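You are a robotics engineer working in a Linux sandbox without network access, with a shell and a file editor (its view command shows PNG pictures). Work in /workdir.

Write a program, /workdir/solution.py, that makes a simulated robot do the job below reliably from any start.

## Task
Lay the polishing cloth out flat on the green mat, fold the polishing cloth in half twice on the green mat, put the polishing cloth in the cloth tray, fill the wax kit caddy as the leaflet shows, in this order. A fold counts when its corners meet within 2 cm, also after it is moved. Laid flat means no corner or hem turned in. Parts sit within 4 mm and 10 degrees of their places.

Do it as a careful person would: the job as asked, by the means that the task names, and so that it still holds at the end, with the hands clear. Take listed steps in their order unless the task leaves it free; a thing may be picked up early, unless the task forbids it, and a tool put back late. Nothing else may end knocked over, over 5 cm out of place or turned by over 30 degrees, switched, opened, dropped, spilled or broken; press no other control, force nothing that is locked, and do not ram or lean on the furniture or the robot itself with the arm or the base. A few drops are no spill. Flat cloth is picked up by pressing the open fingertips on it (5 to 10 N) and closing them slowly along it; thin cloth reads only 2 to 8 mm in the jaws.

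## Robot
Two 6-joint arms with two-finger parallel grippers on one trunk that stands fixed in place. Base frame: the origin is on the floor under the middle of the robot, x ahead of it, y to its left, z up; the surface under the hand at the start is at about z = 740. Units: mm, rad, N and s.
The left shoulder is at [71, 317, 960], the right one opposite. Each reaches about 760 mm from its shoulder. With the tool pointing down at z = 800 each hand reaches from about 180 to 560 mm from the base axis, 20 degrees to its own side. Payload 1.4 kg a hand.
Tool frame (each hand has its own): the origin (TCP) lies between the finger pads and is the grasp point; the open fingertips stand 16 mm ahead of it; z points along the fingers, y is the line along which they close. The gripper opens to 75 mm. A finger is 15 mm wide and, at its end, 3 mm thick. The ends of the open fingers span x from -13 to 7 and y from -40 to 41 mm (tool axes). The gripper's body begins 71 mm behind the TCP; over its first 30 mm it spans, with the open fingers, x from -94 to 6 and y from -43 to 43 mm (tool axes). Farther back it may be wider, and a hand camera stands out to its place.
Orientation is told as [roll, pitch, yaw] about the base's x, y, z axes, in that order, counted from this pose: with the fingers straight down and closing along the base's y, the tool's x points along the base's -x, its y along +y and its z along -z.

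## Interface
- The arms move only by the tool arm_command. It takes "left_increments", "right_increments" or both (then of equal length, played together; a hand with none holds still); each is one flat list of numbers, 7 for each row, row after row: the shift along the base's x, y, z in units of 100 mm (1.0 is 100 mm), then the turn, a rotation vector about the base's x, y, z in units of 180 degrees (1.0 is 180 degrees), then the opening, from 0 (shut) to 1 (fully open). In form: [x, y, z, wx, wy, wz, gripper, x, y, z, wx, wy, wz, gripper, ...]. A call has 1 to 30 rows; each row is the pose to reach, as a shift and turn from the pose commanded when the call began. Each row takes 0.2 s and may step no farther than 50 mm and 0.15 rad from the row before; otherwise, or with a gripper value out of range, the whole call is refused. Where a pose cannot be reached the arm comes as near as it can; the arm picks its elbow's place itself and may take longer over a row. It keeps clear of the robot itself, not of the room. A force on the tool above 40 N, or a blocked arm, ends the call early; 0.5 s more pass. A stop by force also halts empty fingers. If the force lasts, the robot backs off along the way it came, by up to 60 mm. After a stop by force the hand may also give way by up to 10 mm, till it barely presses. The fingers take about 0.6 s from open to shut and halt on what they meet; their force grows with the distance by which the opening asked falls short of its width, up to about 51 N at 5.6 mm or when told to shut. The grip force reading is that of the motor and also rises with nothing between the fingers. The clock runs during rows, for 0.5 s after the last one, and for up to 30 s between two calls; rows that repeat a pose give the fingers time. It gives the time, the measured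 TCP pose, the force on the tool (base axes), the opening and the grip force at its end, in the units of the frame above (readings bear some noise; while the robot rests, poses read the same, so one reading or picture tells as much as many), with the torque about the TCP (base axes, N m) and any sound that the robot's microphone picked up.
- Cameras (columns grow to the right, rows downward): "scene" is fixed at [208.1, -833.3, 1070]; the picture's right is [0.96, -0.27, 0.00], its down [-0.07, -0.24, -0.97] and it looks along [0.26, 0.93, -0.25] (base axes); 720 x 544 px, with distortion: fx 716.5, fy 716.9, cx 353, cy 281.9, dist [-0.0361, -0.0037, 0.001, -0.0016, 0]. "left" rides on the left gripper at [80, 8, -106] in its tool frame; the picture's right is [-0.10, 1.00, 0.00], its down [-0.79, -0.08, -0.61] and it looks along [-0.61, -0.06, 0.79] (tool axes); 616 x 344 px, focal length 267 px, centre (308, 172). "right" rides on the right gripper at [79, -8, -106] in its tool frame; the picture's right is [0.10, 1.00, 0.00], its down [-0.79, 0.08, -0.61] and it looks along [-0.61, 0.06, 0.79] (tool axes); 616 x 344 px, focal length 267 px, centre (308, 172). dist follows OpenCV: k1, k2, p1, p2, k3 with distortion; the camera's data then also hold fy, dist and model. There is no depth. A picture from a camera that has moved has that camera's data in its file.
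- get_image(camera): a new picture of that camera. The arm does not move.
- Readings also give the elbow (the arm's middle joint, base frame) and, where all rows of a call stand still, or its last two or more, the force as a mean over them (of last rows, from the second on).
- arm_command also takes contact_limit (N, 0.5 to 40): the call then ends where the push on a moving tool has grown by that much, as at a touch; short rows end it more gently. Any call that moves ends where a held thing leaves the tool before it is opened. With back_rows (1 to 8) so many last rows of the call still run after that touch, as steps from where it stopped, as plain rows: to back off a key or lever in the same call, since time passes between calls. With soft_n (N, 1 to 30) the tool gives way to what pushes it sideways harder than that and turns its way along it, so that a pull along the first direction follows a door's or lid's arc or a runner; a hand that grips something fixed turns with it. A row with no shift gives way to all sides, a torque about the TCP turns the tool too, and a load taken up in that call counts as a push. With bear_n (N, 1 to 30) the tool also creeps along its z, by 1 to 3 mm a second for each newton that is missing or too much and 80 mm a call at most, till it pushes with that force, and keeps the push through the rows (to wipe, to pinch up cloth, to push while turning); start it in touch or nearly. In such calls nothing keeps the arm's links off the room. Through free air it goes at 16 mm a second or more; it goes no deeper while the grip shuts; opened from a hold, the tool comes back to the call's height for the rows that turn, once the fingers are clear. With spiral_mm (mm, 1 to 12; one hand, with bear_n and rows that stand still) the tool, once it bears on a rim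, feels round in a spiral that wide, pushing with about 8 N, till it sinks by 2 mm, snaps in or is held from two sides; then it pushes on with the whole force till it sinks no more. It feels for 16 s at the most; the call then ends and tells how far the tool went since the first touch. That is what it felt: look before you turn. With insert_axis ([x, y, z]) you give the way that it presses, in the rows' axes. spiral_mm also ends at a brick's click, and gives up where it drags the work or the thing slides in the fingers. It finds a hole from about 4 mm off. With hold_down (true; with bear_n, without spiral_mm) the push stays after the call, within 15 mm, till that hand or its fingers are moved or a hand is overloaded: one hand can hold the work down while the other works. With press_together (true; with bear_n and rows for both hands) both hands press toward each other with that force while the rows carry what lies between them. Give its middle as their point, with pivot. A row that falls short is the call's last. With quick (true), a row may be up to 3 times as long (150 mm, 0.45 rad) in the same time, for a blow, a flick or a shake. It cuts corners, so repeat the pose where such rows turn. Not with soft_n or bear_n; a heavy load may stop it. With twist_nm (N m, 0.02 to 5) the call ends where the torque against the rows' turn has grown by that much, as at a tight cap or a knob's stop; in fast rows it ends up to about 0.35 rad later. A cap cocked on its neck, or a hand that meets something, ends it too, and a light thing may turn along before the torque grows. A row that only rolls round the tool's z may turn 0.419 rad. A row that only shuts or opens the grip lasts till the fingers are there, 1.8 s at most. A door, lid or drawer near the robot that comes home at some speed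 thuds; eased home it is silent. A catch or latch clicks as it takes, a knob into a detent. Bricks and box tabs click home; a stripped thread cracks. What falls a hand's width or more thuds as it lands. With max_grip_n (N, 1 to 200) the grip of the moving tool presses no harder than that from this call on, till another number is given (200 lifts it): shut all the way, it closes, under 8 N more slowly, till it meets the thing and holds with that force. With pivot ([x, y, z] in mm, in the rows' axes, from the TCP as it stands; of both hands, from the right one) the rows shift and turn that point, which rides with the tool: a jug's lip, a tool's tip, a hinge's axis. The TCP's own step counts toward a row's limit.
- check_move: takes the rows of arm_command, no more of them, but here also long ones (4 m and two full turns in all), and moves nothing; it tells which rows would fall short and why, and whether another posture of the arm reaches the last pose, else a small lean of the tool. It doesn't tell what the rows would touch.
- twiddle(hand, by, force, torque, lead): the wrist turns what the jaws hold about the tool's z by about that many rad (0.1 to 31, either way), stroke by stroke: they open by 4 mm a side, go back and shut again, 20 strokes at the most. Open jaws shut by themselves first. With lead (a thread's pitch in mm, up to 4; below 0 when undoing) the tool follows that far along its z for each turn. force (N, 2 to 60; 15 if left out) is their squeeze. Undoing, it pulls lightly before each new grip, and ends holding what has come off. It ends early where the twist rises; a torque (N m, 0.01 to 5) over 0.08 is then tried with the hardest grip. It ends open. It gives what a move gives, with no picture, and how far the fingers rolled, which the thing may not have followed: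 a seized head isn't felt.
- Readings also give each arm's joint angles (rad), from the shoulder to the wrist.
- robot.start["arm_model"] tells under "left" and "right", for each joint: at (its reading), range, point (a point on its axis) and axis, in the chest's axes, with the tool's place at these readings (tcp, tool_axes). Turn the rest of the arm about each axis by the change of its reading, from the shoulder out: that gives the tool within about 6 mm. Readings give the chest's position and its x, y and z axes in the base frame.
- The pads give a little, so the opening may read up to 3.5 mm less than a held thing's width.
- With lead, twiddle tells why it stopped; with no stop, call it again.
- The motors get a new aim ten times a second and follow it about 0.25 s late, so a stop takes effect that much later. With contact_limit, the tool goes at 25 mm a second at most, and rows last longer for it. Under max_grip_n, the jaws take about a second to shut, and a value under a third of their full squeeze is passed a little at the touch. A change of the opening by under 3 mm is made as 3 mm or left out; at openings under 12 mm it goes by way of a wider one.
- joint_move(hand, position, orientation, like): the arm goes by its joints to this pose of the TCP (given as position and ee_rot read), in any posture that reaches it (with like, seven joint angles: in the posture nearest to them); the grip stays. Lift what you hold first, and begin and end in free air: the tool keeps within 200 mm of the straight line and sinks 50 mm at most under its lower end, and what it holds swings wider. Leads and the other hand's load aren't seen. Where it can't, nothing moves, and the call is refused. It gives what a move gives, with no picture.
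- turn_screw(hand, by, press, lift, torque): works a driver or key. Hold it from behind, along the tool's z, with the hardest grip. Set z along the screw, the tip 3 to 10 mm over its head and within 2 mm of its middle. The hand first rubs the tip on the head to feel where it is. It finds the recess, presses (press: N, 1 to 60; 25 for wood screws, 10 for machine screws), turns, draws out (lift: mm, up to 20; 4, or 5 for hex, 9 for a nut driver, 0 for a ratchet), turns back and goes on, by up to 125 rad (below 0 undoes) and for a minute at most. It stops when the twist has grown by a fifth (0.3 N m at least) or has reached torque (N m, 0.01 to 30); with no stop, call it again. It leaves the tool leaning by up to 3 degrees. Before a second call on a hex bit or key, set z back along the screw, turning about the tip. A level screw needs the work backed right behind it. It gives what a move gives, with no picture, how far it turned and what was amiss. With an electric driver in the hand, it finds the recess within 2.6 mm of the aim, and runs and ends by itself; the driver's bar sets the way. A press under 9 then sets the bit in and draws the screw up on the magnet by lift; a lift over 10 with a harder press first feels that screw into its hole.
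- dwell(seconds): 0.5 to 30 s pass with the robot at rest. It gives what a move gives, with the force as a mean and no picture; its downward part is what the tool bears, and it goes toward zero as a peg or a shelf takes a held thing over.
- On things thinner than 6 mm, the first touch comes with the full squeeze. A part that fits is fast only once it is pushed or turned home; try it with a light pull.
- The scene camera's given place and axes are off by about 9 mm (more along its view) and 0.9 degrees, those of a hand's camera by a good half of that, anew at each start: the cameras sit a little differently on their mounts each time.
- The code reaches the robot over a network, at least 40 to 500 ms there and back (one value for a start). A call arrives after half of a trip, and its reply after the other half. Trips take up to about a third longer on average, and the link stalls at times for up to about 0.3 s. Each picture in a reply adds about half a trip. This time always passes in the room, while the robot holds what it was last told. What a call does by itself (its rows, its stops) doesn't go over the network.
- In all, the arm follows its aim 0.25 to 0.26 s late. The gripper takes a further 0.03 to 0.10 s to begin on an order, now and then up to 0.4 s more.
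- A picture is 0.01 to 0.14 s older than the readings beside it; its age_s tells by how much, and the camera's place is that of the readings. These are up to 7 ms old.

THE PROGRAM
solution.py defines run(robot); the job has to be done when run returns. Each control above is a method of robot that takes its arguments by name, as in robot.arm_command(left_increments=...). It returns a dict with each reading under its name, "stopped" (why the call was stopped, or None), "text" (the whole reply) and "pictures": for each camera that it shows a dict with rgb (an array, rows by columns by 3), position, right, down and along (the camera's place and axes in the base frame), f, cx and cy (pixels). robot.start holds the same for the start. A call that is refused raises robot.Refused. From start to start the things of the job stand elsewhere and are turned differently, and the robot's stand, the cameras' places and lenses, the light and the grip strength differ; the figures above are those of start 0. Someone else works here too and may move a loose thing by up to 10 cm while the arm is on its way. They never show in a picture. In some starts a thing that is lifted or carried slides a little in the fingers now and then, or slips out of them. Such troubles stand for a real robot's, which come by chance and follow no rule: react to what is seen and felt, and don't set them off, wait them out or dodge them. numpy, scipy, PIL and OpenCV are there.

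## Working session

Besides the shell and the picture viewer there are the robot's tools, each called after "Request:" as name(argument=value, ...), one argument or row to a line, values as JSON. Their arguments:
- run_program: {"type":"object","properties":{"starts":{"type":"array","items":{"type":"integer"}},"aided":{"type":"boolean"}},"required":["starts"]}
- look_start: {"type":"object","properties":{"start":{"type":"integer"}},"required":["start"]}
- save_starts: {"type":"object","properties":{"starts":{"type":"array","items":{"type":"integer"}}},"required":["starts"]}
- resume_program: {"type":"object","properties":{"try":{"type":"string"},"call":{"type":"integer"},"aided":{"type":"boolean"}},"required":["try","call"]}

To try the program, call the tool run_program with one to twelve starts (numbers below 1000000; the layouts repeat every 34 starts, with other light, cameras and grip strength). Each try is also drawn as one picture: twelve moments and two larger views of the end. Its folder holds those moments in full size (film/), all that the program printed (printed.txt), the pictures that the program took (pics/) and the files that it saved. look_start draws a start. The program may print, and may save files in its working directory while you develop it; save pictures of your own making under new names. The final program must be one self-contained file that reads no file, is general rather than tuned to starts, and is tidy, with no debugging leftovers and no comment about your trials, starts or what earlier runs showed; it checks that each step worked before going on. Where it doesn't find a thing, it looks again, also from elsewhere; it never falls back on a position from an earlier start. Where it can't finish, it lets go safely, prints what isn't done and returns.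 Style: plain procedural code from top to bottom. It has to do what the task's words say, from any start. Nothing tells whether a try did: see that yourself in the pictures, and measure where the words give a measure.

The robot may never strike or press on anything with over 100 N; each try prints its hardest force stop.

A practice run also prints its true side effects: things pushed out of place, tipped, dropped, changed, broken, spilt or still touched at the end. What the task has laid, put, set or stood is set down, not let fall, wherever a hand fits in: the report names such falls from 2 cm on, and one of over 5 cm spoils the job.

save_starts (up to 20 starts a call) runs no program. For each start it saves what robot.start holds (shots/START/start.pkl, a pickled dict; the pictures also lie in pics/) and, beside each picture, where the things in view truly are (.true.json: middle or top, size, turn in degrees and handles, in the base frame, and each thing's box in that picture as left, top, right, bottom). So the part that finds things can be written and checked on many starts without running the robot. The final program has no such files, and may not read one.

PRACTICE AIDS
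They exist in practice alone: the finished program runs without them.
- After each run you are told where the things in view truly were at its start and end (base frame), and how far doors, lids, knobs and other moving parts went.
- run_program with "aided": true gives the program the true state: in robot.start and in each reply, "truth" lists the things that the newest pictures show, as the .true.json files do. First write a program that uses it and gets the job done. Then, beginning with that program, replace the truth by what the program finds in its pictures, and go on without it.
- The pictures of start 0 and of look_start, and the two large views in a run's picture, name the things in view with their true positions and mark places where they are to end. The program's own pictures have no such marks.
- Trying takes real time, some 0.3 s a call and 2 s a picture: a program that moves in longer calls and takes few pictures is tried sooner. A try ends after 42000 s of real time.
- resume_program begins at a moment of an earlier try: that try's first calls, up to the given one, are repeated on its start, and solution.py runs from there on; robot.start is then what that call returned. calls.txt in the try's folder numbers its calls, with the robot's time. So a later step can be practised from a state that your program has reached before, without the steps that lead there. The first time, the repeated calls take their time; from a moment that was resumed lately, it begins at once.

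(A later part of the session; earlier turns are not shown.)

```bash
cd /workdir; cat src/p3_sight.py src/p4_cloth_sight.py
```

```text
# ---------------------------------------------------------------- cameras and calibration

def project(view, points):
    local = (points - view["place"]) @ view["axes"]
    return local[..., :2] / np.maximum(local[..., 2:], 1e-3) * view["f"] + view["centre"]


def rays(view, pixels):
    flat = (np.asarray(pixels, float) - view["centre"]) / view["f"]
    return at_height(flat, 1.0) @ view["axes"].T


def on_plane(view, pixels, z):
    ray = rays(view, pixels)
    return view["place"] + ray * ((z - view["place"][2]) / np.minimum(ray[..., 2], -1e-3))[..., None]


def sample(image, pixels):
    """Colours or values of a picture at any array of pixels."""
    flat = np.asarray(pixels, np.float32).reshape(-1, 2)
    padded = np.resize(flat, (-(-len(flat) // 1000), 1000, 2))
    values = cv2.remap(image, padded, None, cv2.INTER_LINEAR, borderMode=cv2.BORDER_REPLICATE)
    return values.reshape((-1,) + image.shape[2:])[:len(flat)].reshape(pixels.shape[:-1] + image.shape[2:])


def free_pixels(hand, opening):
    """The part of a hand's picture that its own gripper does not hide."""
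    f, centre, size = state["lens"][hand]
    place, axes = camera_pose(hand, np.zeros(3), np.eye(3))
    view = {"place": place, "axes": axes, "f": f, "centre": centre}
    points = hand_points(opening)
    points = points[points[:, 0] < 10]
    mask = np.ones(size[::-1], np.uint8)
    finger = points[:, 2] > -70
    for part in (finger & (np.arange(len(points)) // 2 % 2 == 0), finger & (np.arange(len(points)) // 2 % 2 == 1), ~finger):
        cv2.fillConvexPoly(mask, cv2.convexHull(project(view, points[part]).round().astype(np.int32)), 0)
    rail = project(view, np.array([[8, -60, -62], [8, 60, -62], [8, 60, -100], [8, -60, -100.0]]))
    cv2.fillConvexPoly(mask, rail.round().astype(np.int32), 0)
    return cv2.erode(mask, np.ones((7, 7), np.uint8))


def sees(view, points):
    """Whether points fall on the free part of a picture."""
    pixels = project(view, points)
    inside = np.all((pixels > 2) & (pixels < np.array(view["free"].shape[::-1]) - 3), -1)
    return inside & (sample(view["free"], np.clip(pixels, -9, 9999)) > 0)


def behind_arm(place, points, hand, q):
    """Whether an arm hides points from a place."""
    centres, radii = padded_balls(hand, q)
    away = length(centres - place)
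    return np.any(unit(points - place) @ unit(centres - place).T > np.sqrt(np.maximum(1 - (0.85 * radii / away) ** 2, 0)), -1)


def look(hand):
    """A new picture with the best known pose of its camera."""
    picture = state["robot"].get_image(camera=hand)["pictures"][hand]
    place, turned = state["mount"][hand]
    axes = given_axes(picture) @ turned.T
    q = solve_chain(hand, picture["position"] - axes @ place, axes)
    view = {"hand": hand, "rgb": picture["rgb"], "q": read_angles(hand) if np.isnan(q).any() else q,
            "sense": read_sense(hand), "opening": jaw_width(hand), "other": read_angles(OTHER[hand]), "f": picture["f"],
            "centre": np.array([picture["cx"], picture["cy"]])}
    place_view(view)
    state["pictures"].append(view)
    view["number"] = len(state["pictures"])  #DEV
    log("  picture", view["number"], hand)  #DEV
    return view


def place_view(view):
    view["place"], view["axes"] = camera_pose(view["hand"], *true_pose(view["hand"], view["q"], view["sense"]))
    view["free"] = free_pixels(view["hand"], view["opening"])
    pixels = table_grid((0, 0), view["free"].shape[::-1], 1)
    view["free"][behind_arm(view["place"], view["place"] + rays(view, pixels), OTHER[view["hand"]], view["other"])] = 0
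    view["soft"] = cv2.GaussianBlur(view["rgb"].astype(np.float32), (0, 0), 0.8) + 4


def camera_slopes(view, target):
    """How the camera shifts and turns, relative to the target, with each number of the estimate."""
    hand = view["hand"]
    places, axes, _, tool = chain(hand, view["q"] + joint_error(hand, view["q"]))
    torque = gravity_torque(hand, view["q"])
    joints = np.vstack([np.cross(axes, view["place"] - places).T, axes.T])
    own = np.zeros((6, 30))
    own[:, OFFSET], own[:, SAG], own[:, PLAY] = joints, joints * torque, joints * np.tanh(torque / 0.05)
    own[:3, SHIFT], own[:3, CAMERA_SHIFT], own[3:, CAMERA_TURN] = np.eye(3), tool, tool
    own[:, LEAN] = np.vstack([np.cross(np.eye(3), view["place"] - SHOULDER[hand]).T, np.eye(3)])
    slopes = np.zeros((6, len(state["estimate"])))
    slopes[:, SLOTS[hand]] = own
    swing = np.cross(UP, view["place"] - at_height(errors_of(target), 0))
    slopes[:, SLOTS[target]] = -np.array([[1, 0, 0, 0, 0, 0], [0, 1, 0, 0, 0, 0], [*swing, *UP]]).T
    return slopes


def learn(slopes, miss, noise):
    """Kalman update of the estimate."""
    gain = state["doubt"] @ slopes.T @ np.linalg.inv(slopes @ state["doubt"] @ slopes.T + noise)
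    state["estimate"] = state["estimate"] + gain @ miss
    state["doubt"] = state["doubt"] - gain @ slopes @ state["doubt"]


def register(view, target, misfit, gates):
    """Fit a picture's camera to the edges of the mat or the caddy, and learn from the correction.

    misfit(view) gives each edge point's distance, in pixels, from the target's nearest edge.
    """
    slopes = camera_slopes(view, target)
    jitter = np.diag(np.r_[np.full(3, 0.7), np.full(3, 0.15 * DEG)] ** 2)
    root = np.linalg.cholesky(slopes @ state["doubt"] @ slopes.T + jitter)

    def moved(numbers):
        change = root @ numbers
        return dict(view, place=view["place"] + change[:3], axes=spun(change[3:]) @ view["axes"])

    numbers = np.zeros(6)
    for gate in gates:
        near = np.abs(misfit(moved(numbers))) < gate
        if near.sum() < 40:
            return False
        weight = min(1.0, np.sqrt(60 / near.sum())) / max(0.4, gate / 8)

        def residuals(numbers):
            miss = np.clip(misfit(moved(numbers))[near], -2 * gate, 2 * gate)
            return np.r_[weight * miss / np.sqrt(1 + (3 * miss / gate) ** 2) ** 0.5, numbers]

        fit = least_squares(residuals, numbers, method="lm", max_nfev=80)
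        numbers = fit.x
    log("   ", target, "points", near.sum(), "of", len(near), "rms %.2f" % np.std(misfit(moved(numbers))[near]), "surprise %.1f" % length(numbers), "shift", (root @ numbers)[:3], "turn", (root @ numbers)[3:] / DEG)  #DEV
    if length(numbers) > 9:
        return False
    seen = fit.jac[:-6] @ np.linalg.inv(root)
    basis, triangle = np.linalg.qr(seen)
    before = errors_of(target).copy()
    learn(triangle @ slopes, triangle @ root @ numbers - basis.T @ fit.fun[:-6], triangle @ jitter @ triangle.T + np.eye(6))
    fitted, after = moved(numbers), errors_of(target)
    swing = turn(2, after[2] - before[2])
    view["place"] = at_height(after, 0) + swing @ (fitted["place"] - at_height(before, 0))
    view["axes"] = swing @ fitted["axes"]
    return True


def place_target(target, pose, spread):
    """Start the estimate of the mat's or the caddy's place and turn afresh."""
    slot = SLOTS[target]
    state["estimate"][slot] = pose
    state["doubt"][slot, :] = state["doubt"][:, slot] = 0
    state["doubt"][slot, slot] = np.diag(np.square(spread))


def to_local(target, points):
    x, y, yaw = errors_of(target)
    return (points[..., :2] - (x, y)) @ turn(2, yaw)[:2, :2]


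def from_local(target, points):
    x, y, yaw = errors_of(target)
    return np.asarray(points, float) @ turn(2, yaw)[:2, :2].T + (x, y)


def learn_fingertips(hand):
    """Tie the camera to the fingers, whose outline is the same in all pictures of the open hand."""
    f, centre, _ = state["lens"][hand]
    images = [view["soft"] for view in state["pictures"] if view["hand"] == hand and view["opening"] > FULL_OPENING - 1]
    profile = FINGER_PROFILE[:4]
    outline = np.vstack([np.c_[np.full(4, 5.5), profile[:, 2], profile[:, 0]][::-1], [5.5, 0, TIP_AHEAD],
                         np.c_[profile[:, 1], np.zeros(4), profile[:, 0]]]) + (0, FULL_OPENING / 2, 0)
    outline = np.vstack([np.linspace(a, b, 5, endpoint=False) for a, b in zip(outline, outline[1:])])

    def expected(points, change=np.zeros(6)):
        kept = state["estimate"].copy()
        errors_of(hand)[CAMERA_SHIFT.start:] += change
        place, axes = camera_pose(hand, np.zeros(3), np.eye(3))
        state["estimate"] = kept
        return project({"place": place, "axes": axes, "f": f, "centre": centre}, points)

    miss = []
    for side in (-1, 1):
        pixels = expected(outline * (1, side, 1))
        normals = unit(across(np.gradient(pixels, axis=0)))
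        shift = np.zeros(2)
        for span, step in ((22, 1.0), (1.5, 0.25)):
            shifts = shift + table_grid((-span, -span), (span + step, span + step), step).reshape(-1, 2)
            spots = pixels + shifts[:, None]
            contrast = sum(np.sqrt(length(sample(image, spots + normals) - sample(image, spots - normals))) for image in images)
            shift = shifts[np.argmax(contrast.mean(1))]
        miss += list(shift)
    tips = np.array([[0, side * (FULL_OPENING / 2 + 2), 5.0] for side in (-1, 1)])
    slopes = np.zeros((4, len(state["estimate"])))
    slopes[:, SLOTS[hand]][:, CAMERA_SHIFT.start:] = np.array([(expected(tips, change) - expected(tips)).ravel() * 1e3 for change in np.eye(6) * 1e-3]).T
    log("  fingertips", hand, "miss", np.array(miss))  #DEV
    if abs(miss[0] - miss[2]) > 20 or abs(miss[1] - miss[3]) > 6:
        return False
    learn(slopes, np.array(miss), np.eye(4) * 0.7 ** 2)
    return True


def viewpoint(hand, points, wish, opening=0.0, ignore=(), steady=25.0):
    """A posture whose camera is near the wished place and shows the points."""
    tilt, side, spin, dx, dy, dz = combinations(np.array([-20, -8, 4, 16, 30, 45]) * DEG, np.arange(-30, 31, 15) * DEG,
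                                                np.arange(-100, 101, 25) * DEG, [0, -45, -100, -170], [0, -50, 50], [0, -45, 45])
    outward = unit(at_height(wish - SHOULDER[hand], 0))
    places = wish + dx[:, None] * outward + dy[:, None] * np.cross(UP, outward) + dz[:, None] * UP
    axes = tool_turn(bearing(places - SHOULDER[hand]), tilt, side, spin)
    offset, camera_axes = camera_pose(hand, np.zeros(3), axes)
    f, centre, size = state["lens"][hand]
    local = (points - places[:, None]) @ camera_axes
    pixels = np.clip(local[..., :2] / np.maximum(local[..., 2:], 1e-3) * f + centre, -1, size) + 1
    room = cv2.distanceTransform(np.pad(free_pixels(hand, opening), 1), cv2.DIST_L2, 3)
    shown = np.minimum(room[pixels[..., 1].astype(int), pixels[..., 0].astype(int)], 12) / 12
    if OTHER[hand] in state["holding"]:
        distinct, index = np.unique(places, axis=0, return_inverse=True)
        shown *= ~np.array([behind_arm(place, points, OTHER[hand], state["goal"][OTHER[hand]]) for place in distinct])[index.ravel()]
    cost = 900 * (1 - shown.mean(1)) + length(places - wish)
    order = np.argsort(cost)[:3000]
    q = motor_angles(hand, (places - offset)[order], axes[order])
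    cost = cost[order] + steady * np.abs(q - state["goal"][hand]).max(1)
    usable = np.nonzero(slack(q) > 0.01)[0]
    usable = usable[np.argsort(cost[usable])]
    for begin in range(0, len(usable), 60):
        batch = usable[begin:begin + 60]
        clear = (clearance(hand, q[batch], opening, tuple(ignore) + (() if OTHER[hand] in state["holding"] else ("arm",))) > 25) & (true_pose(hand, q[batch])[0][:, 2] > state.get("floor", 800))
        if clear.any():
            return q[batch[np.argmax(clear)]]
    return None


def look_from(hand, points, wish, opening=0.0):
    q = viewpoint(hand, points, np.asarray(wish, float), opening)
    if q is not None:
        travel(hand, q, opening)
    return look(hand)


# ---------------------------------------------------------------- the mat

def mat_mask(soft):
    red, green, blue = np.moveaxis(soft, -1, 0)
    return (green > red * 1.04) & (green > blue * 0.98) & (green > 35) & (green < 180) & (green < red * 1.7)


def mat_points():
    corners = np.array([[1, 1], [0, 1], [-1, 1], [-1, 0], [-1, -1], [0, -1], [1, -1], [1, 0], [0, 0]])
    return at_height(from_local("mat", corners * MAT_HALF), MAT_Z)


def mat_edge_pixels(view):
    """Pixels where the mat borders on the wood, with the direction toward the wood."""
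    mask = cv2.morphologyEx(mat_mask(view["soft"]).astype(np.uint8), cv2.MORPH_OPEN, np.ones((3, 3)))
    outlines = [c[:, 0] for c in cv2.findContours(mask, cv2.RETR_EXTERNAL, cv2.CHAIN_APPROX_NONE)[0] if cv2.contourArea(c) > 400]
    pixels = np.vstack(outlines + [np.zeros((1, 2), int)])[::2].astype(float)
    blurred = cv2.GaussianBlur(mask.astype(np.float32), (0, 0), 2.5)
    outward = -unit(sample(np.dstack([cv2.Sobel(blurred, cv2.CV_32F, 1, 0), cv2.Sobel(blurred, cv2.CV_32F, 0, 1)]), pixels))
    steps = np.arange(-3, 6.01, 0.25)
    profile = sample(view["soft"], pixels[:, None] + steps[:, None] * outward[:, None])
    red, green, blue = profile[:, -3:].mean(1).T
    wood = (red > green * 1.03) & (red < green * 1.42) & (green > blue * 1.15) & (red > profile[:, 0, 0] * 1.4)
    wood &= np.all((pixels > 6) & (pixels < np.array(mask.shape[::-1]) - 7), 1)
    rise = np.diff(profile[..., 0] + profile[..., 1], axis=1)
    weight = np.maximum(rise - 0.5 * rise.max(1, keepdims=True), 0)
    return (pixels + (weight @ (steps[1:] - 0.125) / (weight.sum(1) + 1e-9))[:, None] * outward)[wood], outward[wood]


def register_on_mat(view, gates=(8, 3, 1.5)):
    pixels, outward = mat_edge_pixels(view)
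    flat = at_height((pixels - view["centre"]) / view["f"], 1.0)
    corners = mat_points()[[0, 2, 4, 6, 0]]
    middle = mat_points()[8]

    def misfit(view):
        starts, ends = corners[:-1].copy(), corners[1:].copy()
        facing = np.sum((view["place"] - starts) * ((starts + ends) / 2 - middle), 1) > 0
        starts[facing, 2] = ends[facing, 2] = TABLE_Z
        lines = np.cross(starts - view["place"], ends - view["place"]) @ view["axes"]
        lines /= length(lines[:, :2])[:, None]
        distance = flat @ lines.T * view["f"] + 1000 * (outward @ lines[:, :2].T < 0.9)
        return distance[np.arange(len(flat)), np.argmin(np.abs(distance), 1)]

    return register(view, "mat", misfit, gates)


def table_grid(low, high, cell):
    x, y = np.meshgrid(np.arange(low[0], high[0], cell), np.arange(low[1], high[1], cell))
    return np.stack([x, y], -1)


def locate_mat(views):
    """Best place and turn of the mat's rectangle over the green that the pictures show, and its share seen."""
    cell = 8.0
    grid = table_grid((-100, -1000), (1100, 1000), cell)
    votes = np.zeros(grid.shape[:2], np.float32)
    for view in views:
        points = at_height(grid, MAT_Z)
        colours = sample(view["soft"], np.clip(project(view, points), -9, 9999))
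        wood = (colours[..., 0] > colours[..., 1] * 1.03) & (colours[..., 0] < colours[..., 1] * 1.42) & (colours[..., 1] > colours[..., 2] * 1.15)
        votes += sees(view, points) * (mat_mask(colours) * 1.0 - wood + 0.7 * cloth_mask(colours))
    votes = np.clip(votes, -1, 1)
    best = (-np.inf, None)
    for yaw in np.arange(-45, 45, 3) * DEG:
        local = table_grid((-280, -280), (281, 281), cell) @ turn(2, yaw)[:2, :2]
        kernel = np.all(np.abs(local) < MAT_HALF, -1).astype(np.float32)
        score = cv2.filter2D(votes, -1, kernel / kernel.sum(), borderType=cv2.BORDER_CONSTANT)
        best = max(best, (float(score.max()), (*grid.reshape(-1, 2)[score.argmax()], yaw)))
    return np.array(best[1]), best[0]


def cloth_mask(soft):
    red, green, blue = np.moveaxis(soft, -1, 0)
    return (red > green * 1.42) & (green > blue * 0.95) & (red > 60) & (red < green * 3.2)


def calibrate():
    """Find the mat and learn the errors of both arms from pictures of it."""
    state["floor"] = 930.0
    views = [look(hand) for hand in HANDS]
    for hand, x, y in (("right", 420, -150), ("left", 420, 150), ("right", 420, -500), ("left", 420, 500)):
        pose, share = locate_mat(views)
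        log("mat", pose[:2], pose[2] / DEG, "share %.2f" % share)  #DEV
        if share > 0.6:
            break
        spot = np.array([x, y, MAT_Z])
        views.append(look_from(hand, spot + 150 * np.array([[1, 1, 0], [1, -1, 0], [-1, 1, 0], [-1, -1, 0]]), spot + (-170, 0, 420), FULL_OPENING))
    else:
        pose, share = locate_mat(views)
        if share < 0.4:
            raise GiveUp("the green mat was not found")
    place_target("mat", pose, (25, 25, 4 * DEG))
    for hand in sorted(HANDS, key=lambda name: length(SHOULDER[name][:2] - pose[:2])):
        sign = 1 if hand == "left" else -1
        if arms_gap(hand, state["goal"][hand], state["goal"][OTHER[hand]]) < 400:
            park(OTHER[hand])
        fitted, tips = 0, False
        for number, offset in enumerate(((-230, 60, 400), (-60, 200, 360), (-120, -120, 330), (-200, 160, 300), (-40, 40, 420),
                                         (-150, 250, 420), (-250, -60, 330), (-100, 100, 300))):
            view = look_from(hand, mat_points(), mat_points()[8] + np.array(offset) * (1, sign, 1), FULL_OPENING)
            fitted += register_on_mat(view, (8, 3, 1.5) if fitted > 1 else (50, 25, 10, 4, 1.5))
            tips = tips or (number >= 3 and learn_fingertips(hand))
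            if fitted >= 4 and tips:
                break
        else:
            raise GiveUp("the %s camera could not be calibrated on the mat" % hand)
    log("mat", errors_of("mat")[:2], errors_of("mat")[2] / DEG)  #DEV


# ---------------------------------------------------------------- seeing the cloth

def cloth_outline(views):
    """The outline of the cloth on the mat's plane, at steps of 2 mm, anticlockwise; or None."""
    cell, middle = 1.5, errors_of("mat")[:2]
    grid = table_grid(middle - (300, 480), middle + (300, 380), cell)
    points = at_height(grid, MAT_Z + 2)
    on_mat = np.all(np.abs(to_local("mat", grid)) < MAT_HALF - 4, -1)
    cloth, bare = np.zeros(on_mat.shape, bool), np.zeros(on_mat.shape, bool)
    for view in views:
        colours = sample(view["soft"], np.clip(project(view, points), -9, 9999))
        red, green, blue = np.moveaxis(colours, -1, 0)
        orange = cloth_mask(colours) | (on_mat & (red > green * 1.27) & (red > 70))
        seen = sees(view, points)
        cloth |= seen & orange
        bare |= seen & ~orange & np.where(on_mat, mat_mask(colours), (green > blue * 1.15) | (blue > red * 1.3))
    mask = cv2.morphologyEx((cloth & ~bare).astype(np.uint8), cv2.MORPH_CLOSE, np.ones((3, 3)))
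    mask = cv2.morphologyEx(mask, cv2.MORPH_OPEN, np.ones((3, 3)))
    outlines = [c for c in cv2.findContours(mask, cv2.RETR_EXTERNAL, cv2.CHAIN_APPROX_NONE)[0] if cv2.contourArea(c) * cell ** 2 > 2500]
    if not outlines:
        return None
    outline = grid[0, 0] + cell * max(outlines, key=cv2.contourArea)[::-1, 0]
    outline = gaussian_filter1d(outline, 1.0, axis=0, mode="wrap")
    closed = np.vstack([outline, outline[:1]])
    along = np.r_[0, np.cumsum(length(np.diff(closed, axis=0)))]
    return np.stack([np.interp(np.arange(0, along[-1], 2.0), along, column) for column in closed.T], -1)


def area_of(outline):
    return cv2.contourArea(outline.astype(np.float32))


def tips_of(outline):
    """The outline's peaks: place, sides, outward direction, angle, and how far the sides are from straight."""
    reach = 16
    before, after = np.roll(outline, reach, 0) - outline, np.roll(outline, -reach, 0) - outline
    angle = (bearing(before) - bearing(after)) % (2 * np.pi)
    tips = []
    for index in np.nonzero((angle < 140 * DEG) & (angle == minimum_filter1d(angle, 21, mode="wrap")))[0]:
        crooked = max(np.abs((outline[(index + way * np.arange(2, reach)) % len(outline)] - outline[index]) @ across(unit(side))).max()
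                      for way, side in ((-1, before[index]), (1, after[index])))
        sides = unit([before[index], after[index]])
        tips.append({"xy": outline[index], "sides": sides, "out": -unit(sides.sum(0)), "angle": angle[index], "crooked": crooked})
    return tips


def near_hand():
    return "left" if errors_of("mat")[1] > 20 else "right"


def outward_of(outline):
    return -across(unit(np.roll(outline, -3, 0) - np.roll(outline, 3, 0)))


def unseen_of(views, points):
    """Those points of the mat that no picture shows clearly."""
    shown = [np.all([sees(view, at_height(points + shift, MAT_Z)) for shift in ((4, 4), (4, -4), (-4, 4), (-4, -4))], 0) for view in views]
    return points[~np.any(shown, 0)]


def survey(hand, spot, radius, height):
    """Look down on the mat round a spot, and again where the cloth's border was hidden.

    Gives the outline, those of its tips that lie there in clear view, and the pictures.
    """
    points = spot + table_grid((-240, -240), (241, 241), 30).reshape(-1, 2)
    points = points[(length(points - spot) < radius) & np.all(np.abs(to_local("mat", points)) < MAT_HALF + 35, 1)]
    views, wanted, hidden = [], points, np.zeros((0, 2))
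    for _ in range(4):
        views.append(look_from(hand, at_height(wanted, MAT_Z), at_height(wanted.mean(0) - (30, 0), MAT_Z + height), FULL_OPENING))
        register_on_mat(views[-1])
        outline = cloth_outline(views)
        if outline is None:
            wanted = unseen_of(views, points)
        else:
            hidden = unseen_of(views, outline + 5 * outward_of(outline))
            wanted = hidden[length(hidden - spot) < radius][::4]
            wanted = (wanted[:, None] + [(0, 0), (35, 0), (-35, 0), (0, 35), (0, -35)]).reshape(-1, 2)
        if not len(wanted):
            break
    tips = [] if outline is None else [tip for tip in tips_of(outline)
                                       if length(tip["xy"] - spot) < radius and length(hidden - tip["xy"]).min(initial=99) > 25]
    state.setdefault("surveys", []).append([view["number"] for view in views])  #DEV
    cloth_truth("survey", (hand, OTHER[hand], "scene"))  #DEV
    log("SURVEY", len(state["surveys"]) - 1, hand, len(views), to_local("mat", spot), [(*to_local("mat", tip["xy"]).round().astype(int).tolist(), int(tip["angle"] / DEG), round(float(tip["crooked"]), 1)) for tip in tips])  #DEV
    return outline, tips, views


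def survey_cloth():
    """The cloth's outline and tips, with both hands clear of it."""
    park(OTHER[near_hand()])
    outline, tips, _ = survey(near_hand(), errors_of("mat")[:2], 400, 390)
    if outline is None:
        raise GiveUp("the cloth was not found")
    return outline, tips


def hem_trace(views, tip, side):
    """How clearly a hem runs on from a tip along its side, across the cloth that lies under it."""
    along, aside = np.arange(20, 135, 3.0)[:, None, None], np.arange(-14, 14.1, 0.7)[:, None]
    best = 0.0
    for view, way in itertools.product(views, heading(bearing(side) + np.arange(-7, 8) * DEG)):
        points = at_height(tip["xy"] + 55 * side + along * way + aside * across(way), MAT_Z + 3)
        shown = sees(view, points).all(1)
        if shown.sum() >= 20:
            shade = np.log(sample(view["soft"], project(view, points[shown])).sum(-1))
            step = shade[:, 4:] - shade[:, :-4]
            best = max(best, np.abs(np.clip(step - gaussian_filter1d(step, 5, axis=1), -0.06, 0.06).mean(0)).max())
    return best


def point_inside(outline, target, depth):
    """The point nearest to a target that lies that deep inside the outline."""
    points = np.vstack([outline - depth * outward_of(outline), target])
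    depths = np.array([cv2.pointPolygonTest(outline.astype(np.float32), tuple(point), True) for point in points])
    return points[np.argmin(length(points - target) + 20 * np.maximum(depth - 1 - depths, 0))]


def fit_rectangle(outline):
    """Corners of the least rectangle round the outline, anticlockwise and beginning with a long side."""
    corners = cv2.boxPoints(cv2.minAreaRect(outline.astype(np.float32))).astype(float)
    if (corners[2] - corners[1]) @ across(corners[1] - corners[0]) < 0:
        corners = corners[::-1]
    return np.roll(corners, int(length(corners[1] - corners[0]) < length(corners[2] - corners[1])), 0)
```

```bash
cd /workdir; cat src/p5_cloth.py
```

```text
# ---------------------------------------------------------------- pinching and laying the cloth

def pinch_options(hand, points, closing, changes, later=(), opening=RIDGE_OPENING):
    """Ways to gather a ridge round a point, with the jaws closing along a bearing or changed from it; the best first.

    later lists where the hand is to go with the cloth and by how much it is to turn it till then.
    """
    index, flip, tilt = combinations(np.arange(len(changes)), [0, np.pi], np.arange(-40, 43, 4) * DEG)
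    change, point = changes[index], np.broadcast_to(points, (len(changes), 2))[index]
    yaw = closing + change + flip - np.pi / 2
    axes = tool_turn(yaw, tilt)
    places = at_height(point, MAT_Z + 2.5) - apply(axes, np.c_[5.5 * np.clip(tilt * 20, -1, 1), 0 * tilt, 0 * tilt + TIP_AHEAD])
    q = np.array([motor_angles(hand, places + rise * UP, axes) for rise in (0, 45)])
    cost = 0.7 * np.abs(tilt) + np.abs(change) * (opening > 0) + 0.15 * np.abs(q[0, :, 5])
    for xy, turning in later:
        cost += 1.5 / len(later) * np.maximum(np.abs(wrapped(yaw + turning - bearing(xy - SHOULDER[hand][:2]))) - 1.75, 0)
    usable = np.nonzero((slack(q).min(0) > 0.01) & (slack(q[0] + yielding(hand, q[0], -PINCH_PUSH * UP)) > -0.02))[0]
    gap = np.zeros(0)
    if len(usable):
        gap = clearance(hand, q[:, usable], opening + 8, ("arm",)).min(0)
        if OTHER[hand] in state["holding"]:
            gap = np.minimum(gap, arms_gap(hand, q[:, usable], state["goal"][OTHER[hand]]).min(0))
    cost[usable] += np.maximum(25 - gap, 0) / 25
    return [{"cost": cost[k], "point": point[k], "place": places[k], "axes": axes[k], "opening": opening, "yaw": yaw[k], "tilt": tilt[k],
             "change": change[k],  #DEV
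             "q": q[0, k], "fingers": point[k] + np.outer([-opening / 2, opening / 2], heading(closing + change[k]))}
            for k in sorted(usable[gap > 6], key=lambda k: cost[k])]


def leeway(degrees):
    return np.arange(-degrees, degrees + 1, 7.5) * DEG


def best_pair(options, count=40):
    """The best pinches for both hands that leave a gap between the arms, and their cost; or None."""
    left, right = (options[hand][:count] for hand in HANDS)
    if not left or not right:
        return None
    gap = arms_gap("left", np.array([plan["q"] for plan in left])[:, None], np.array([plan["q"] for plan in right]))
    cost = np.add.outer([plan["cost"] for plan in left], [plan["cost"] for plan in right]) + np.maximum(25 - gap, 0) / 25
    i, j = np.unravel_index(np.argmin(np.where(gap > 3, cost, np.inf)), cost.shape)
    return {"cost": cost[i, j], "plans": {"left": left[i], "right": right[j]}} if gap[i, j] > 3 else None


def press(plans, push):
    """Set the fingertips down on the cloth."""
    for hand in sorted(plans, key=lambda name: name != near_hand()):
        plan = state["holding"][hand] = plans[hand]
        travel(hand, motor_angles(hand, plan["place"] + 45 * UP, plan["axes"]), plan["opening"])
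    play({hand: line_rows(hand, state["goal"][hand], plan["place"] + 14 * UP, plan["axes"], 16) for hand, plan in plans.items()})
    settle(plans, 2.0, 2)
    play({hand: motor_angles(hand, *straight(goal_pose(hand), (plan["place"], plan["axes"]), 2)) for hand, plan in plans.items()},
         rest=2, push=push * np.array([0, 0.2, 0.6, 1]))
    for hand in plans:  #DEV
        look(hand)["tag"] = "pinch"  #DEV


def pinch(plans, lift=25.0):
    """Press the open fingertips down and close them along the cloth. Tells whether every hand holds cloth."""
    press(plans, PINCH_PUSH)
    for _ in range(3):
        count = int(max(jaw_width(hand) for hand in plans) / 4.2) + 1
        if play({hand: plan["q"] for hand, plan in plans.items()},
                {hand: np.linspace(jaw_width(hand), 0, count + 1)[1:] for hand in plans}, rest=2, push=PINCH_PUSH):
            break
    play({hand: motor_angles(hand, plan["place"] + np.outer([0, 0.4, 1], lift * UP), plan["axes"]) for hand, plan in plans.items()})
    for hand in plans:  #DEV
        look(hand)["tag"] = "lifted"  #DEV
    log("PINCHED", [(hand, jaw_width(hand), int(plan["change"] / DEG), int(plan["yaw"] / DEG), int(plan["tilt"] / DEG)) for hand, plan in plans.items()])  #DEV
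    return holds()


def holds():
    return all(jaw_width(hand) > 0.6 for hand in state["holding"])


def let_go(hands=HANDS, opening=40.0, ignore=()):
    """Open those of the hands that hold the cloth and draw them up."""
    hands = [hand for hand in hands if hand in state["holding"]]
    if not hands:
        return
    if any(state["grip"][hand] < opening for hand in hands):
        play({}, {hand: opening * np.array([0.3, 0.6, 1]) for hand in hands})
    for hand in hands:  #DEV
        look(hand)["tag"] = "opened"  #DEV
    carry({hand: [goal_pose(hand)[0] + 75 * UP] for hand in hands}, 20, ignore=ignore)
    for hand in hands:
        del state["holding"][hand]


def mat_way(angle):
    return heading(errors_of("mat")[2] + angle)


def laying_stops(ends, axes, way, hang, drag, finish=((9, 26), (0, 5))):
    """The hands' points for laying a hanging cloth down along a way, shifted along it where reach demands.

    The lower hem touches down while gliding, so that it trails and does not roll under.
    """
    stops, shifts = [], []
    for behind, height in ((hang + drag, hang + 35), (hang + drag, hang + 10), (hang + drag / 2, hang - 13),
                           (hang / 2 + drag / 2, hang / 2 + 10), (drag / 2 + 10, 30), *finish):
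        points = {hand: at_height(end - behind * way, MAT_Z + TIP_AHEAD + height) for hand, end in ends.items()}
        beyond = np.maximum(to_local("mat", np.array(list(points.values()))).max(0) - MAT_HALF - 5, 0)
        points = {hand: point - turn(2, errors_of("mat")[2]) @ at_height(beyond, 0) for hand, point in points.items()}
        shifts.append(within_reach(points, axes, way))
        stops.append({hand: point + shifts[-1] * at_height(way, 0) for hand, point in points.items()})
    log("shifts", shifts)  #DEV
    return stops


def lift_and_lay(stops, axes):
    """Lift the pinched cloth till it hangs free and lay it down through the stops. Tells whether it is still held."""
    top = stops[0]
    rise = {hand: at_height(0.6 * goal_pose(hand)[0] + 0.4 * top[hand], 0.3 * goal_pose(hand)[0][2] + 0.7 * top[hand][2]) for hand in top}
    carry({hand: [rise[hand], top[hand]] for hand in top}, 30, axes)
    cloth_truth("hanging")  #DEV
    laid = carry({hand: [stop[hand] for stop in stops[1:]] for hand in top}, 22, axes)
    cloth_truth("held")  #DEV
    for hand in top:  #DEV
        look(hand)["tag"] = "held"  #DEV
    return laid and holds()


def brush(points, way, distance):
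    """Press the shut fingers of both hands on points of the cloth and slide it along a way."""
    pair = best_pair({hand: [plan for plan in pinch_options(hand, points[hand], 0.0, leeway(90)[::2], opening=0.0)
                             if slack(motor_angles(hand, plan["place"] + at_height((distance + 15) * way, 0), plan["axes"])) > 0.01] for hand in HANDS})
    if pair is None:
        return False
    plans, push = pair["plans"], state["brush push"]
    log("ACT brush", [to_local("mat", point) for point in points.values()], way, distance, [(int(plan["yaw"] / DEG), int(plan["tilt"] / DEG)) for plan in plans.values()])  #DEV
    press(plans, push)
    apart = unit(points["left"] - points["right"])
    ends = {hand: plans[hand]["place"] + at_height(distance * way + sign * 4 * apart, 0) for hand, sign in zip(HANDS, (1, -1))}
    aims, count = dict(ends), int(distance / 9) + 2
    for _ in range(3):
        play({hand: motor_angles(hand, *straight(goal_pose(hand), (aims[hand], plans[hand]["axes"]), count)) for hand in HANDS},
             push=push, drag=0.5 * way)
        short = {hand: np.clip((ends[hand] - tool_pose(hand)[0])[:2] @ way, 0, 15) for hand in HANDS}
        aims, count = {hand: aims[hand] + at_height(short[hand] * way, 0) for hand in HANDS}, 2
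        if max(short.values()) < 6 or min(slack(motor_angles(hand, aims[hand], plans[hand]["axes"])) for hand in HANDS) < 0:
            break
    for hand in HANDS:  #DEV
        look(hand)["tag"] = "brushed"  #DEV
    play({hand: read_angles(hand) for hand in HANDS}, rest=1, push=0.3 * push)
    let_go(opening=0.0)
    return True


# ---------------------------------------------------------------- spreading the cloth

def flaw(tip):
    """How unlike a true corner of the cloth a tip looks."""
    return max(0, tip["angle"] - 95 * DEG) / (12 * DEG) + max(0, 85 * DEG - tip["angle"]) / (30 * DEG) + min(tip["crooked"], 5) / 4


def later_turns(course, toward):
    return [(xy, facing - toward[name]) for name, (xy, facing) in course.items()]


def tail_options(hand, tip, course, deeper):
    """Ridges that lead into a gathered tip of the cloth.

    course tells, for each coming lay, where the hand is to go and to which bearing the cloth is to stretch from it.
    """
    toward = {"tail": bearing(-tip["out"])}
    return [dict(plan, toward=toward) for plan in pinch_options(hand, tip["xy"] - (state["inset"] + deeper) * tip["out"],
                                                                toward["tail"] + np.pi / 2, leeway(90), later_turns(course, toward))]


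def corner_options(hand, tip, guide, course, deeper):
    """Ridges along the long hem, which leaves the corner more nearly along guide, with both fingertips just inside."""
    hem, edge = tip["sides"][np.argsort(-tip["sides"] @ guide)]
    inward = unit([edge - (edge @ hem) * hem, hem - (edge @ hem) * edge])
    closing, changes = bearing(inward[0]), leeway(90)
    toward = {"hem": bearing(hem), "diagonal": bearing(2 * hem + edge)}
    depths = (state["flap"] + deeper, state["edge"] + deeper) + RIDGE_OPENING / 2 * np.abs(heading(closing + changes) @ inward.T)
    plans = pinch_options(hand, tip["xy"] + depths @ np.linalg.inv(inward).T, closing, changes, later_turns(course, toward))
    return [dict(plan, toward=toward, lost=np.max((plan["fingers"] - tip["xy"]) @ np.array([hem, edge]).T, 0)) for plan in plans]


def take_tip(hand, tips, options):
    """Pinch the first of the tips that is in reach; after a miss look again and go further inside. Tells whether that worked."""
    for deeper in (0.0, 5.0, 10.0):
        for tip in tips:
            plans = options(tip, deeper)
            if plans:
                break
        else:
            return False
        log("ACT take", hand, to_local("mat", tip["xy"]))  #DEV
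        if pinch({hand: plans[0]}):
            return True
        let_go([hand])
        if not holds():
            return False
        tips = sorted(survey(hand, tip["xy"], 90, 300)[1], key=lambda other: 15 * flaw(other) + length(other["xy"] - tip["xy"]))
    return False


def course_of(name, middle, way, span):
    """For each hand its end of a span that lies across a way, and the bearing from there to the other hand."""
    line = across(way) * np.sign(way @ mat_way(0))
    return {hand: {name: (middle + sign * span / 2 * line, bearing(-sign * line))} for hand, sign in zip(HANDS, (1, -1))}


def lay(courses, way, hang, drag, **finish):
    """Hang the cloth from the hands, turn it as their courses tell, and lay it down along a way."""
    ends, axes = {}, {}
    for hand, course in courses.items():
        grip = state["holding"][hand]
        (ends[hand], turning), = later_turns(course, grip["toward"])
        axes[hand] = tool_turn(grip["yaw"] + turning)
    log("LAY", [to_local("mat", end) for end in ends.values()])  #DEV
    return lift_and_lay(laying_stops(ends, axes, way, hang, drag, **finish), axes)


def near_x(least):
    """The mat's x nearest to the robot at which a hand can still pinch."""
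    return max(least, 265 - errors_of("mat")[0])


def triangle_place(depth):
    """Where the middle of the fold is to lie, and the way to lay it, so that both hands reach peaks that deep behind it."""
    y = errors_of("mat")[1]
    way = mat_way(np.sign(y) * np.interp(abs(y), (50, 250), (0, 25 * DEG)))
    return from_local("mat", (near_x(-135), -np.sign(y) * np.interp(abs(y), (50, 250), (0, 85)))) + depth * way, way


def draw_out(outline, tips):
    """Drag the cloth by one tip after the other, till it hangs by a corner and trails the opposite one; take that too.

    Gives the length between the two hands, or None.
    """
    near = near_hand()
    far, side = OTHER[near], 1 if near == "left" else -1
    tail = from_local("mat", (near_x(-115), -side * np.interp(side * errors_of("mat")[1], (0, 150), (135, 165))))
    way = unit(from_local("mat", (110, side * 195)) - tail)
    end = tail + 425 * way
    course = {"tail": (end, bearing(-way))}
    tips = sorted(tips, key=lambda tip: 40 * flaw(tip) - length(tip["xy"] - outline.mean(0)))
    for _ in range(4):
        park(far)
        if not (take_tip(near, tips, lambda tip, deeper: tail_options(near, tip, course, deeper)) and lay({near: course}, way, 425, 45)):
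            return None
        held = tool_pose(near)[0][:2]
        tips = sorted(survey(far, tail + 60 * way, 150, 320)[1], key=lambda tip: 10 * flaw(tip) - length(tip["xy"] - held))
        log("TAIL", [int(length(tip["xy"] - held)) for tip in tips])  #DEV
        if tips and length(tips[0]["xy"] - held) > 385:
            later = course_of("tail", *triangle_place(230), 410)[far]
            taken = take_tip(far, tips[:1], lambda tip, deeper: tail_options(far, tip, later, deeper))
            return min(length(state["holding"][far]["point"] - held) + 20, DIAGONAL - 2 * state["inset"] + 6) if taken else None
        let_go()
    return None


def peaks_among(tips, middle, way):
    """The tips that can be the free corners of a cloth folded along a diagonal, the best first."""
    peaks = [tip for tip in tips if (middle - tip["xy"]) @ way > 130 and abs((tip["xy"] - middle) @ across(way)) < 170]
    return sorted(peaks, key=lambda tip: 20 * flaw(tip) + (tip["xy"] - middle) @ way)


def take_peaks(middle, way, courses):
    """Take both free corners of the folded triangle, the upper one first. Gives the hand that has that one, or None."""
    spot = middle - 200 * way
    park(OTHER[near_hand()])
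    _, tips, views = survey(near_hand(), spot, 150, 300)
    peaks = sorted(peaks_among(tips, middle, way)[:2], key=lambda tip: -tip["xy"] @ across(way))
    guides = {"left": -across(way), "right": across(way)}
    if len(peaks) == 2:
        traces = [hem_trace(views, tip, tip["sides"][np.argmax(tip["sides"] @ guides[hand])]) for hand, tip in zip(HANDS, peaks)]
        log("TRACES", np.array(traces) * 1000)  #DEV
        upper = "right" if traces[1] > 1.3 * traces[0] else "left"
        peaks = [peaks[HANDS.index(upper)]]
    elif peaks:
        upper = "left" if (peaks[0]["xy"] - middle) @ across(way) > 0 else "right"
    else:
        return None
    lower = OTHER[upper]
    park(lower)
    if not take_tip(upper, peaks, lambda tip, deeper: corner_options(upper, tip, guides[upper], {"diagonal": courses[upper]["diagonal"]}, deeper)):
        return None
    grip = state["holding"][upper]
    depth = (middle - grip["point"]) @ way
    over = [at_height(grip["point"] + share * depth * way - aside * guides[upper], MAT_Z + rise * depth)
            for share, rise, aside in ((0.25, 0.62, 0), (0.7, 0.97, 8), (1.25, 1.0, 15))]
    carry({upper: over}, 25, {upper: tool_turn(grip["yaw"] + 0.5 * wrapped(courses[upper]["diagonal"][1] - grip["toward"]["diagonal"]))})
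    peaks = peaks_among(survey(lower, spot - 42 * guides[lower], 110, 300)[1], middle, way)
    return upper if take_tip(lower, peaks, lambda tip, deeper: corner_options(lower, tip, guides[lower], courses[lower], deeper)) else None


def final_middle():
    x, y, _ = errors_of("mat")
    return from_local("mat", (np.clip(400 - x, -15, 15), np.clip(-y / 10, -12, 12)))


def hem_courses(span=LONG - 20):
    return course_of("hem", final_middle() - (SHORT / 2 - state["flap"] - RIDGE_OPENING / 2 + state["nearer"]) * mat_way(0), -mat_way(0), span)


def lay_by_hem():
    """Lay the cloth toward the robot by the ends of a long hem."""
    span = LONG + 4 - sum(grip["lost"][0] for grip in state["holding"].values())
    return lay(hem_courses(span), -mat_way(0), SHORT - state["flap"] - RIDGE_OPENING / 2, 70, finish=state["finish"])


def open_up(outline, tips):
    """Find the corners of a crumpled cloth, and lay it down by a long hem. Tells whether that worked.

    Dragged by a corner the cloth trails the opposite one. Laid by these two it shows the other two as peaks,
    and laid by those it shows the first two again, now unfolded; one of each pair makes a long hem.
    """
    span = draw_out(outline, tips)
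    middle, way = triangle_place(230)
    if not (span and lay(course_of("tail", middle, way, span), way, 225, 70)):
        return False
    middle = (tool_pose("left")[0] + tool_pose("right")[0])[:2] / 2
    let_go()
    second = triangle_place(215)
    courses = {hand: {**course_of("diagonal", *second, 375)[hand], **hem_courses()[hand]} for hand in HANDS}
    free = take_peaks(middle, way, courses)
    if not free:
        return False
    span = 4 + length((LONG, SHORT) - sum(grip["lost"] for grip in state["holding"].values()))
    if not lay(course_of("diagonal", *second, span), way, 215, 70):
        return False
    middle = (tool_pose("left")[0] + tool_pose("right")[0])[:2] / 2
    guide = across(way) * (1 if free == "right" else -1)
    let_go([free])
    spot = middle - 214 * way - 90 * guide
    peaks = [tip for tip in peaks_among(survey(free, spot + 20 * way, 110, 300)[1], middle, way) if (tip["xy"] - middle) @ guide < 0]
    return take_tip(free, peaks, lambda tip, deeper: corner_options(free, tip, guide, hem_courses()[free], deeper)) and lay_by_hem()


def corners_of(outline):
    """The outline's outermost points: near left, near right, far right and far left."""
    corners = fit_rectangle(outline)
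    ahead = frame_of(outline)[1]
    return np.array([outline[np.argmax(outline @ (x * ahead + y * across(ahead)))] for x, y in ((-1, 1), (-1, -1), (1, -1), (1, 1))])


def lies_flat(outline):
    corners = corners_of(outline)
    sides, diagonals = length(np.roll(corners, -1, 0) - corners), length(corners[:2] - corners[2:])
    log("CORNERS", to_local("mat", corners).round().astype(int).tolist(), "sides", sides.round(), diagonals.round(), "area %.3f" % (area_of(outline) / (LONG * SHORT)))  #DEV
    return (np.all(sides > (LONG - 16, SHORT - 13, LONG - 16, SHORT - 13)) and diagonals.min() > DIAGONAL - 19
            and area_of(outline) > 0.955 * LONG * SHORT and np.all(np.abs(to_local("mat", corners)) < MAT_HALF + 5))


def depth_of(outline):
    """The least depth of a nearly flat cloth from its near to its far hem."""
    middle, ahead = frame_of(outline)
    return min(length(border(outline, point, ahead) - border(outline, point, -ahead)) for point in middle + np.outer([-130, 0, 130], across(ahead)))


def brush_sides(outline, behind, inside, way, distance):
    """Slide the cloth by two points just inside its sides, that far behind the near hem."""
    middle, ahead = frame_of(outline)
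    points = {}
    for hand, sign in zip(HANDS, (1, -1)):
        hem = border(outline, middle + sign * 140 * across(ahead), -ahead)
        points[hand] = point_inside(outline, hem + behind * ahead + sign * 40 * across(ahead), inside)
    return brush(points, way * ahead, distance)


def unroll(outline, farthest):
    """Slide the cloth away from its near hem, so that what is rolled under there comes out."""
    depth = depth_of(outline)
    distance = np.clip(2 * (SHORT - depth) + 15, 35, 85)
    return any(brush_sides(outline, behind, 16, 1, distance) for behind in np.arange(min(farthest, depth - 16), 60, -35))


def pull_taut(outline):
    """Draw the near corners toward the robot till the cloth is taut and in its place."""
    hem = corners_of(outline)[:2].mean(0)
    distance = max((hem - final_middle()) @ mat_way(0) + SHORT / 2, SHORT - depth_of(outline) + 12)
    return brush_sides(outline, 0, 14, -1, min(distance, 110))
```

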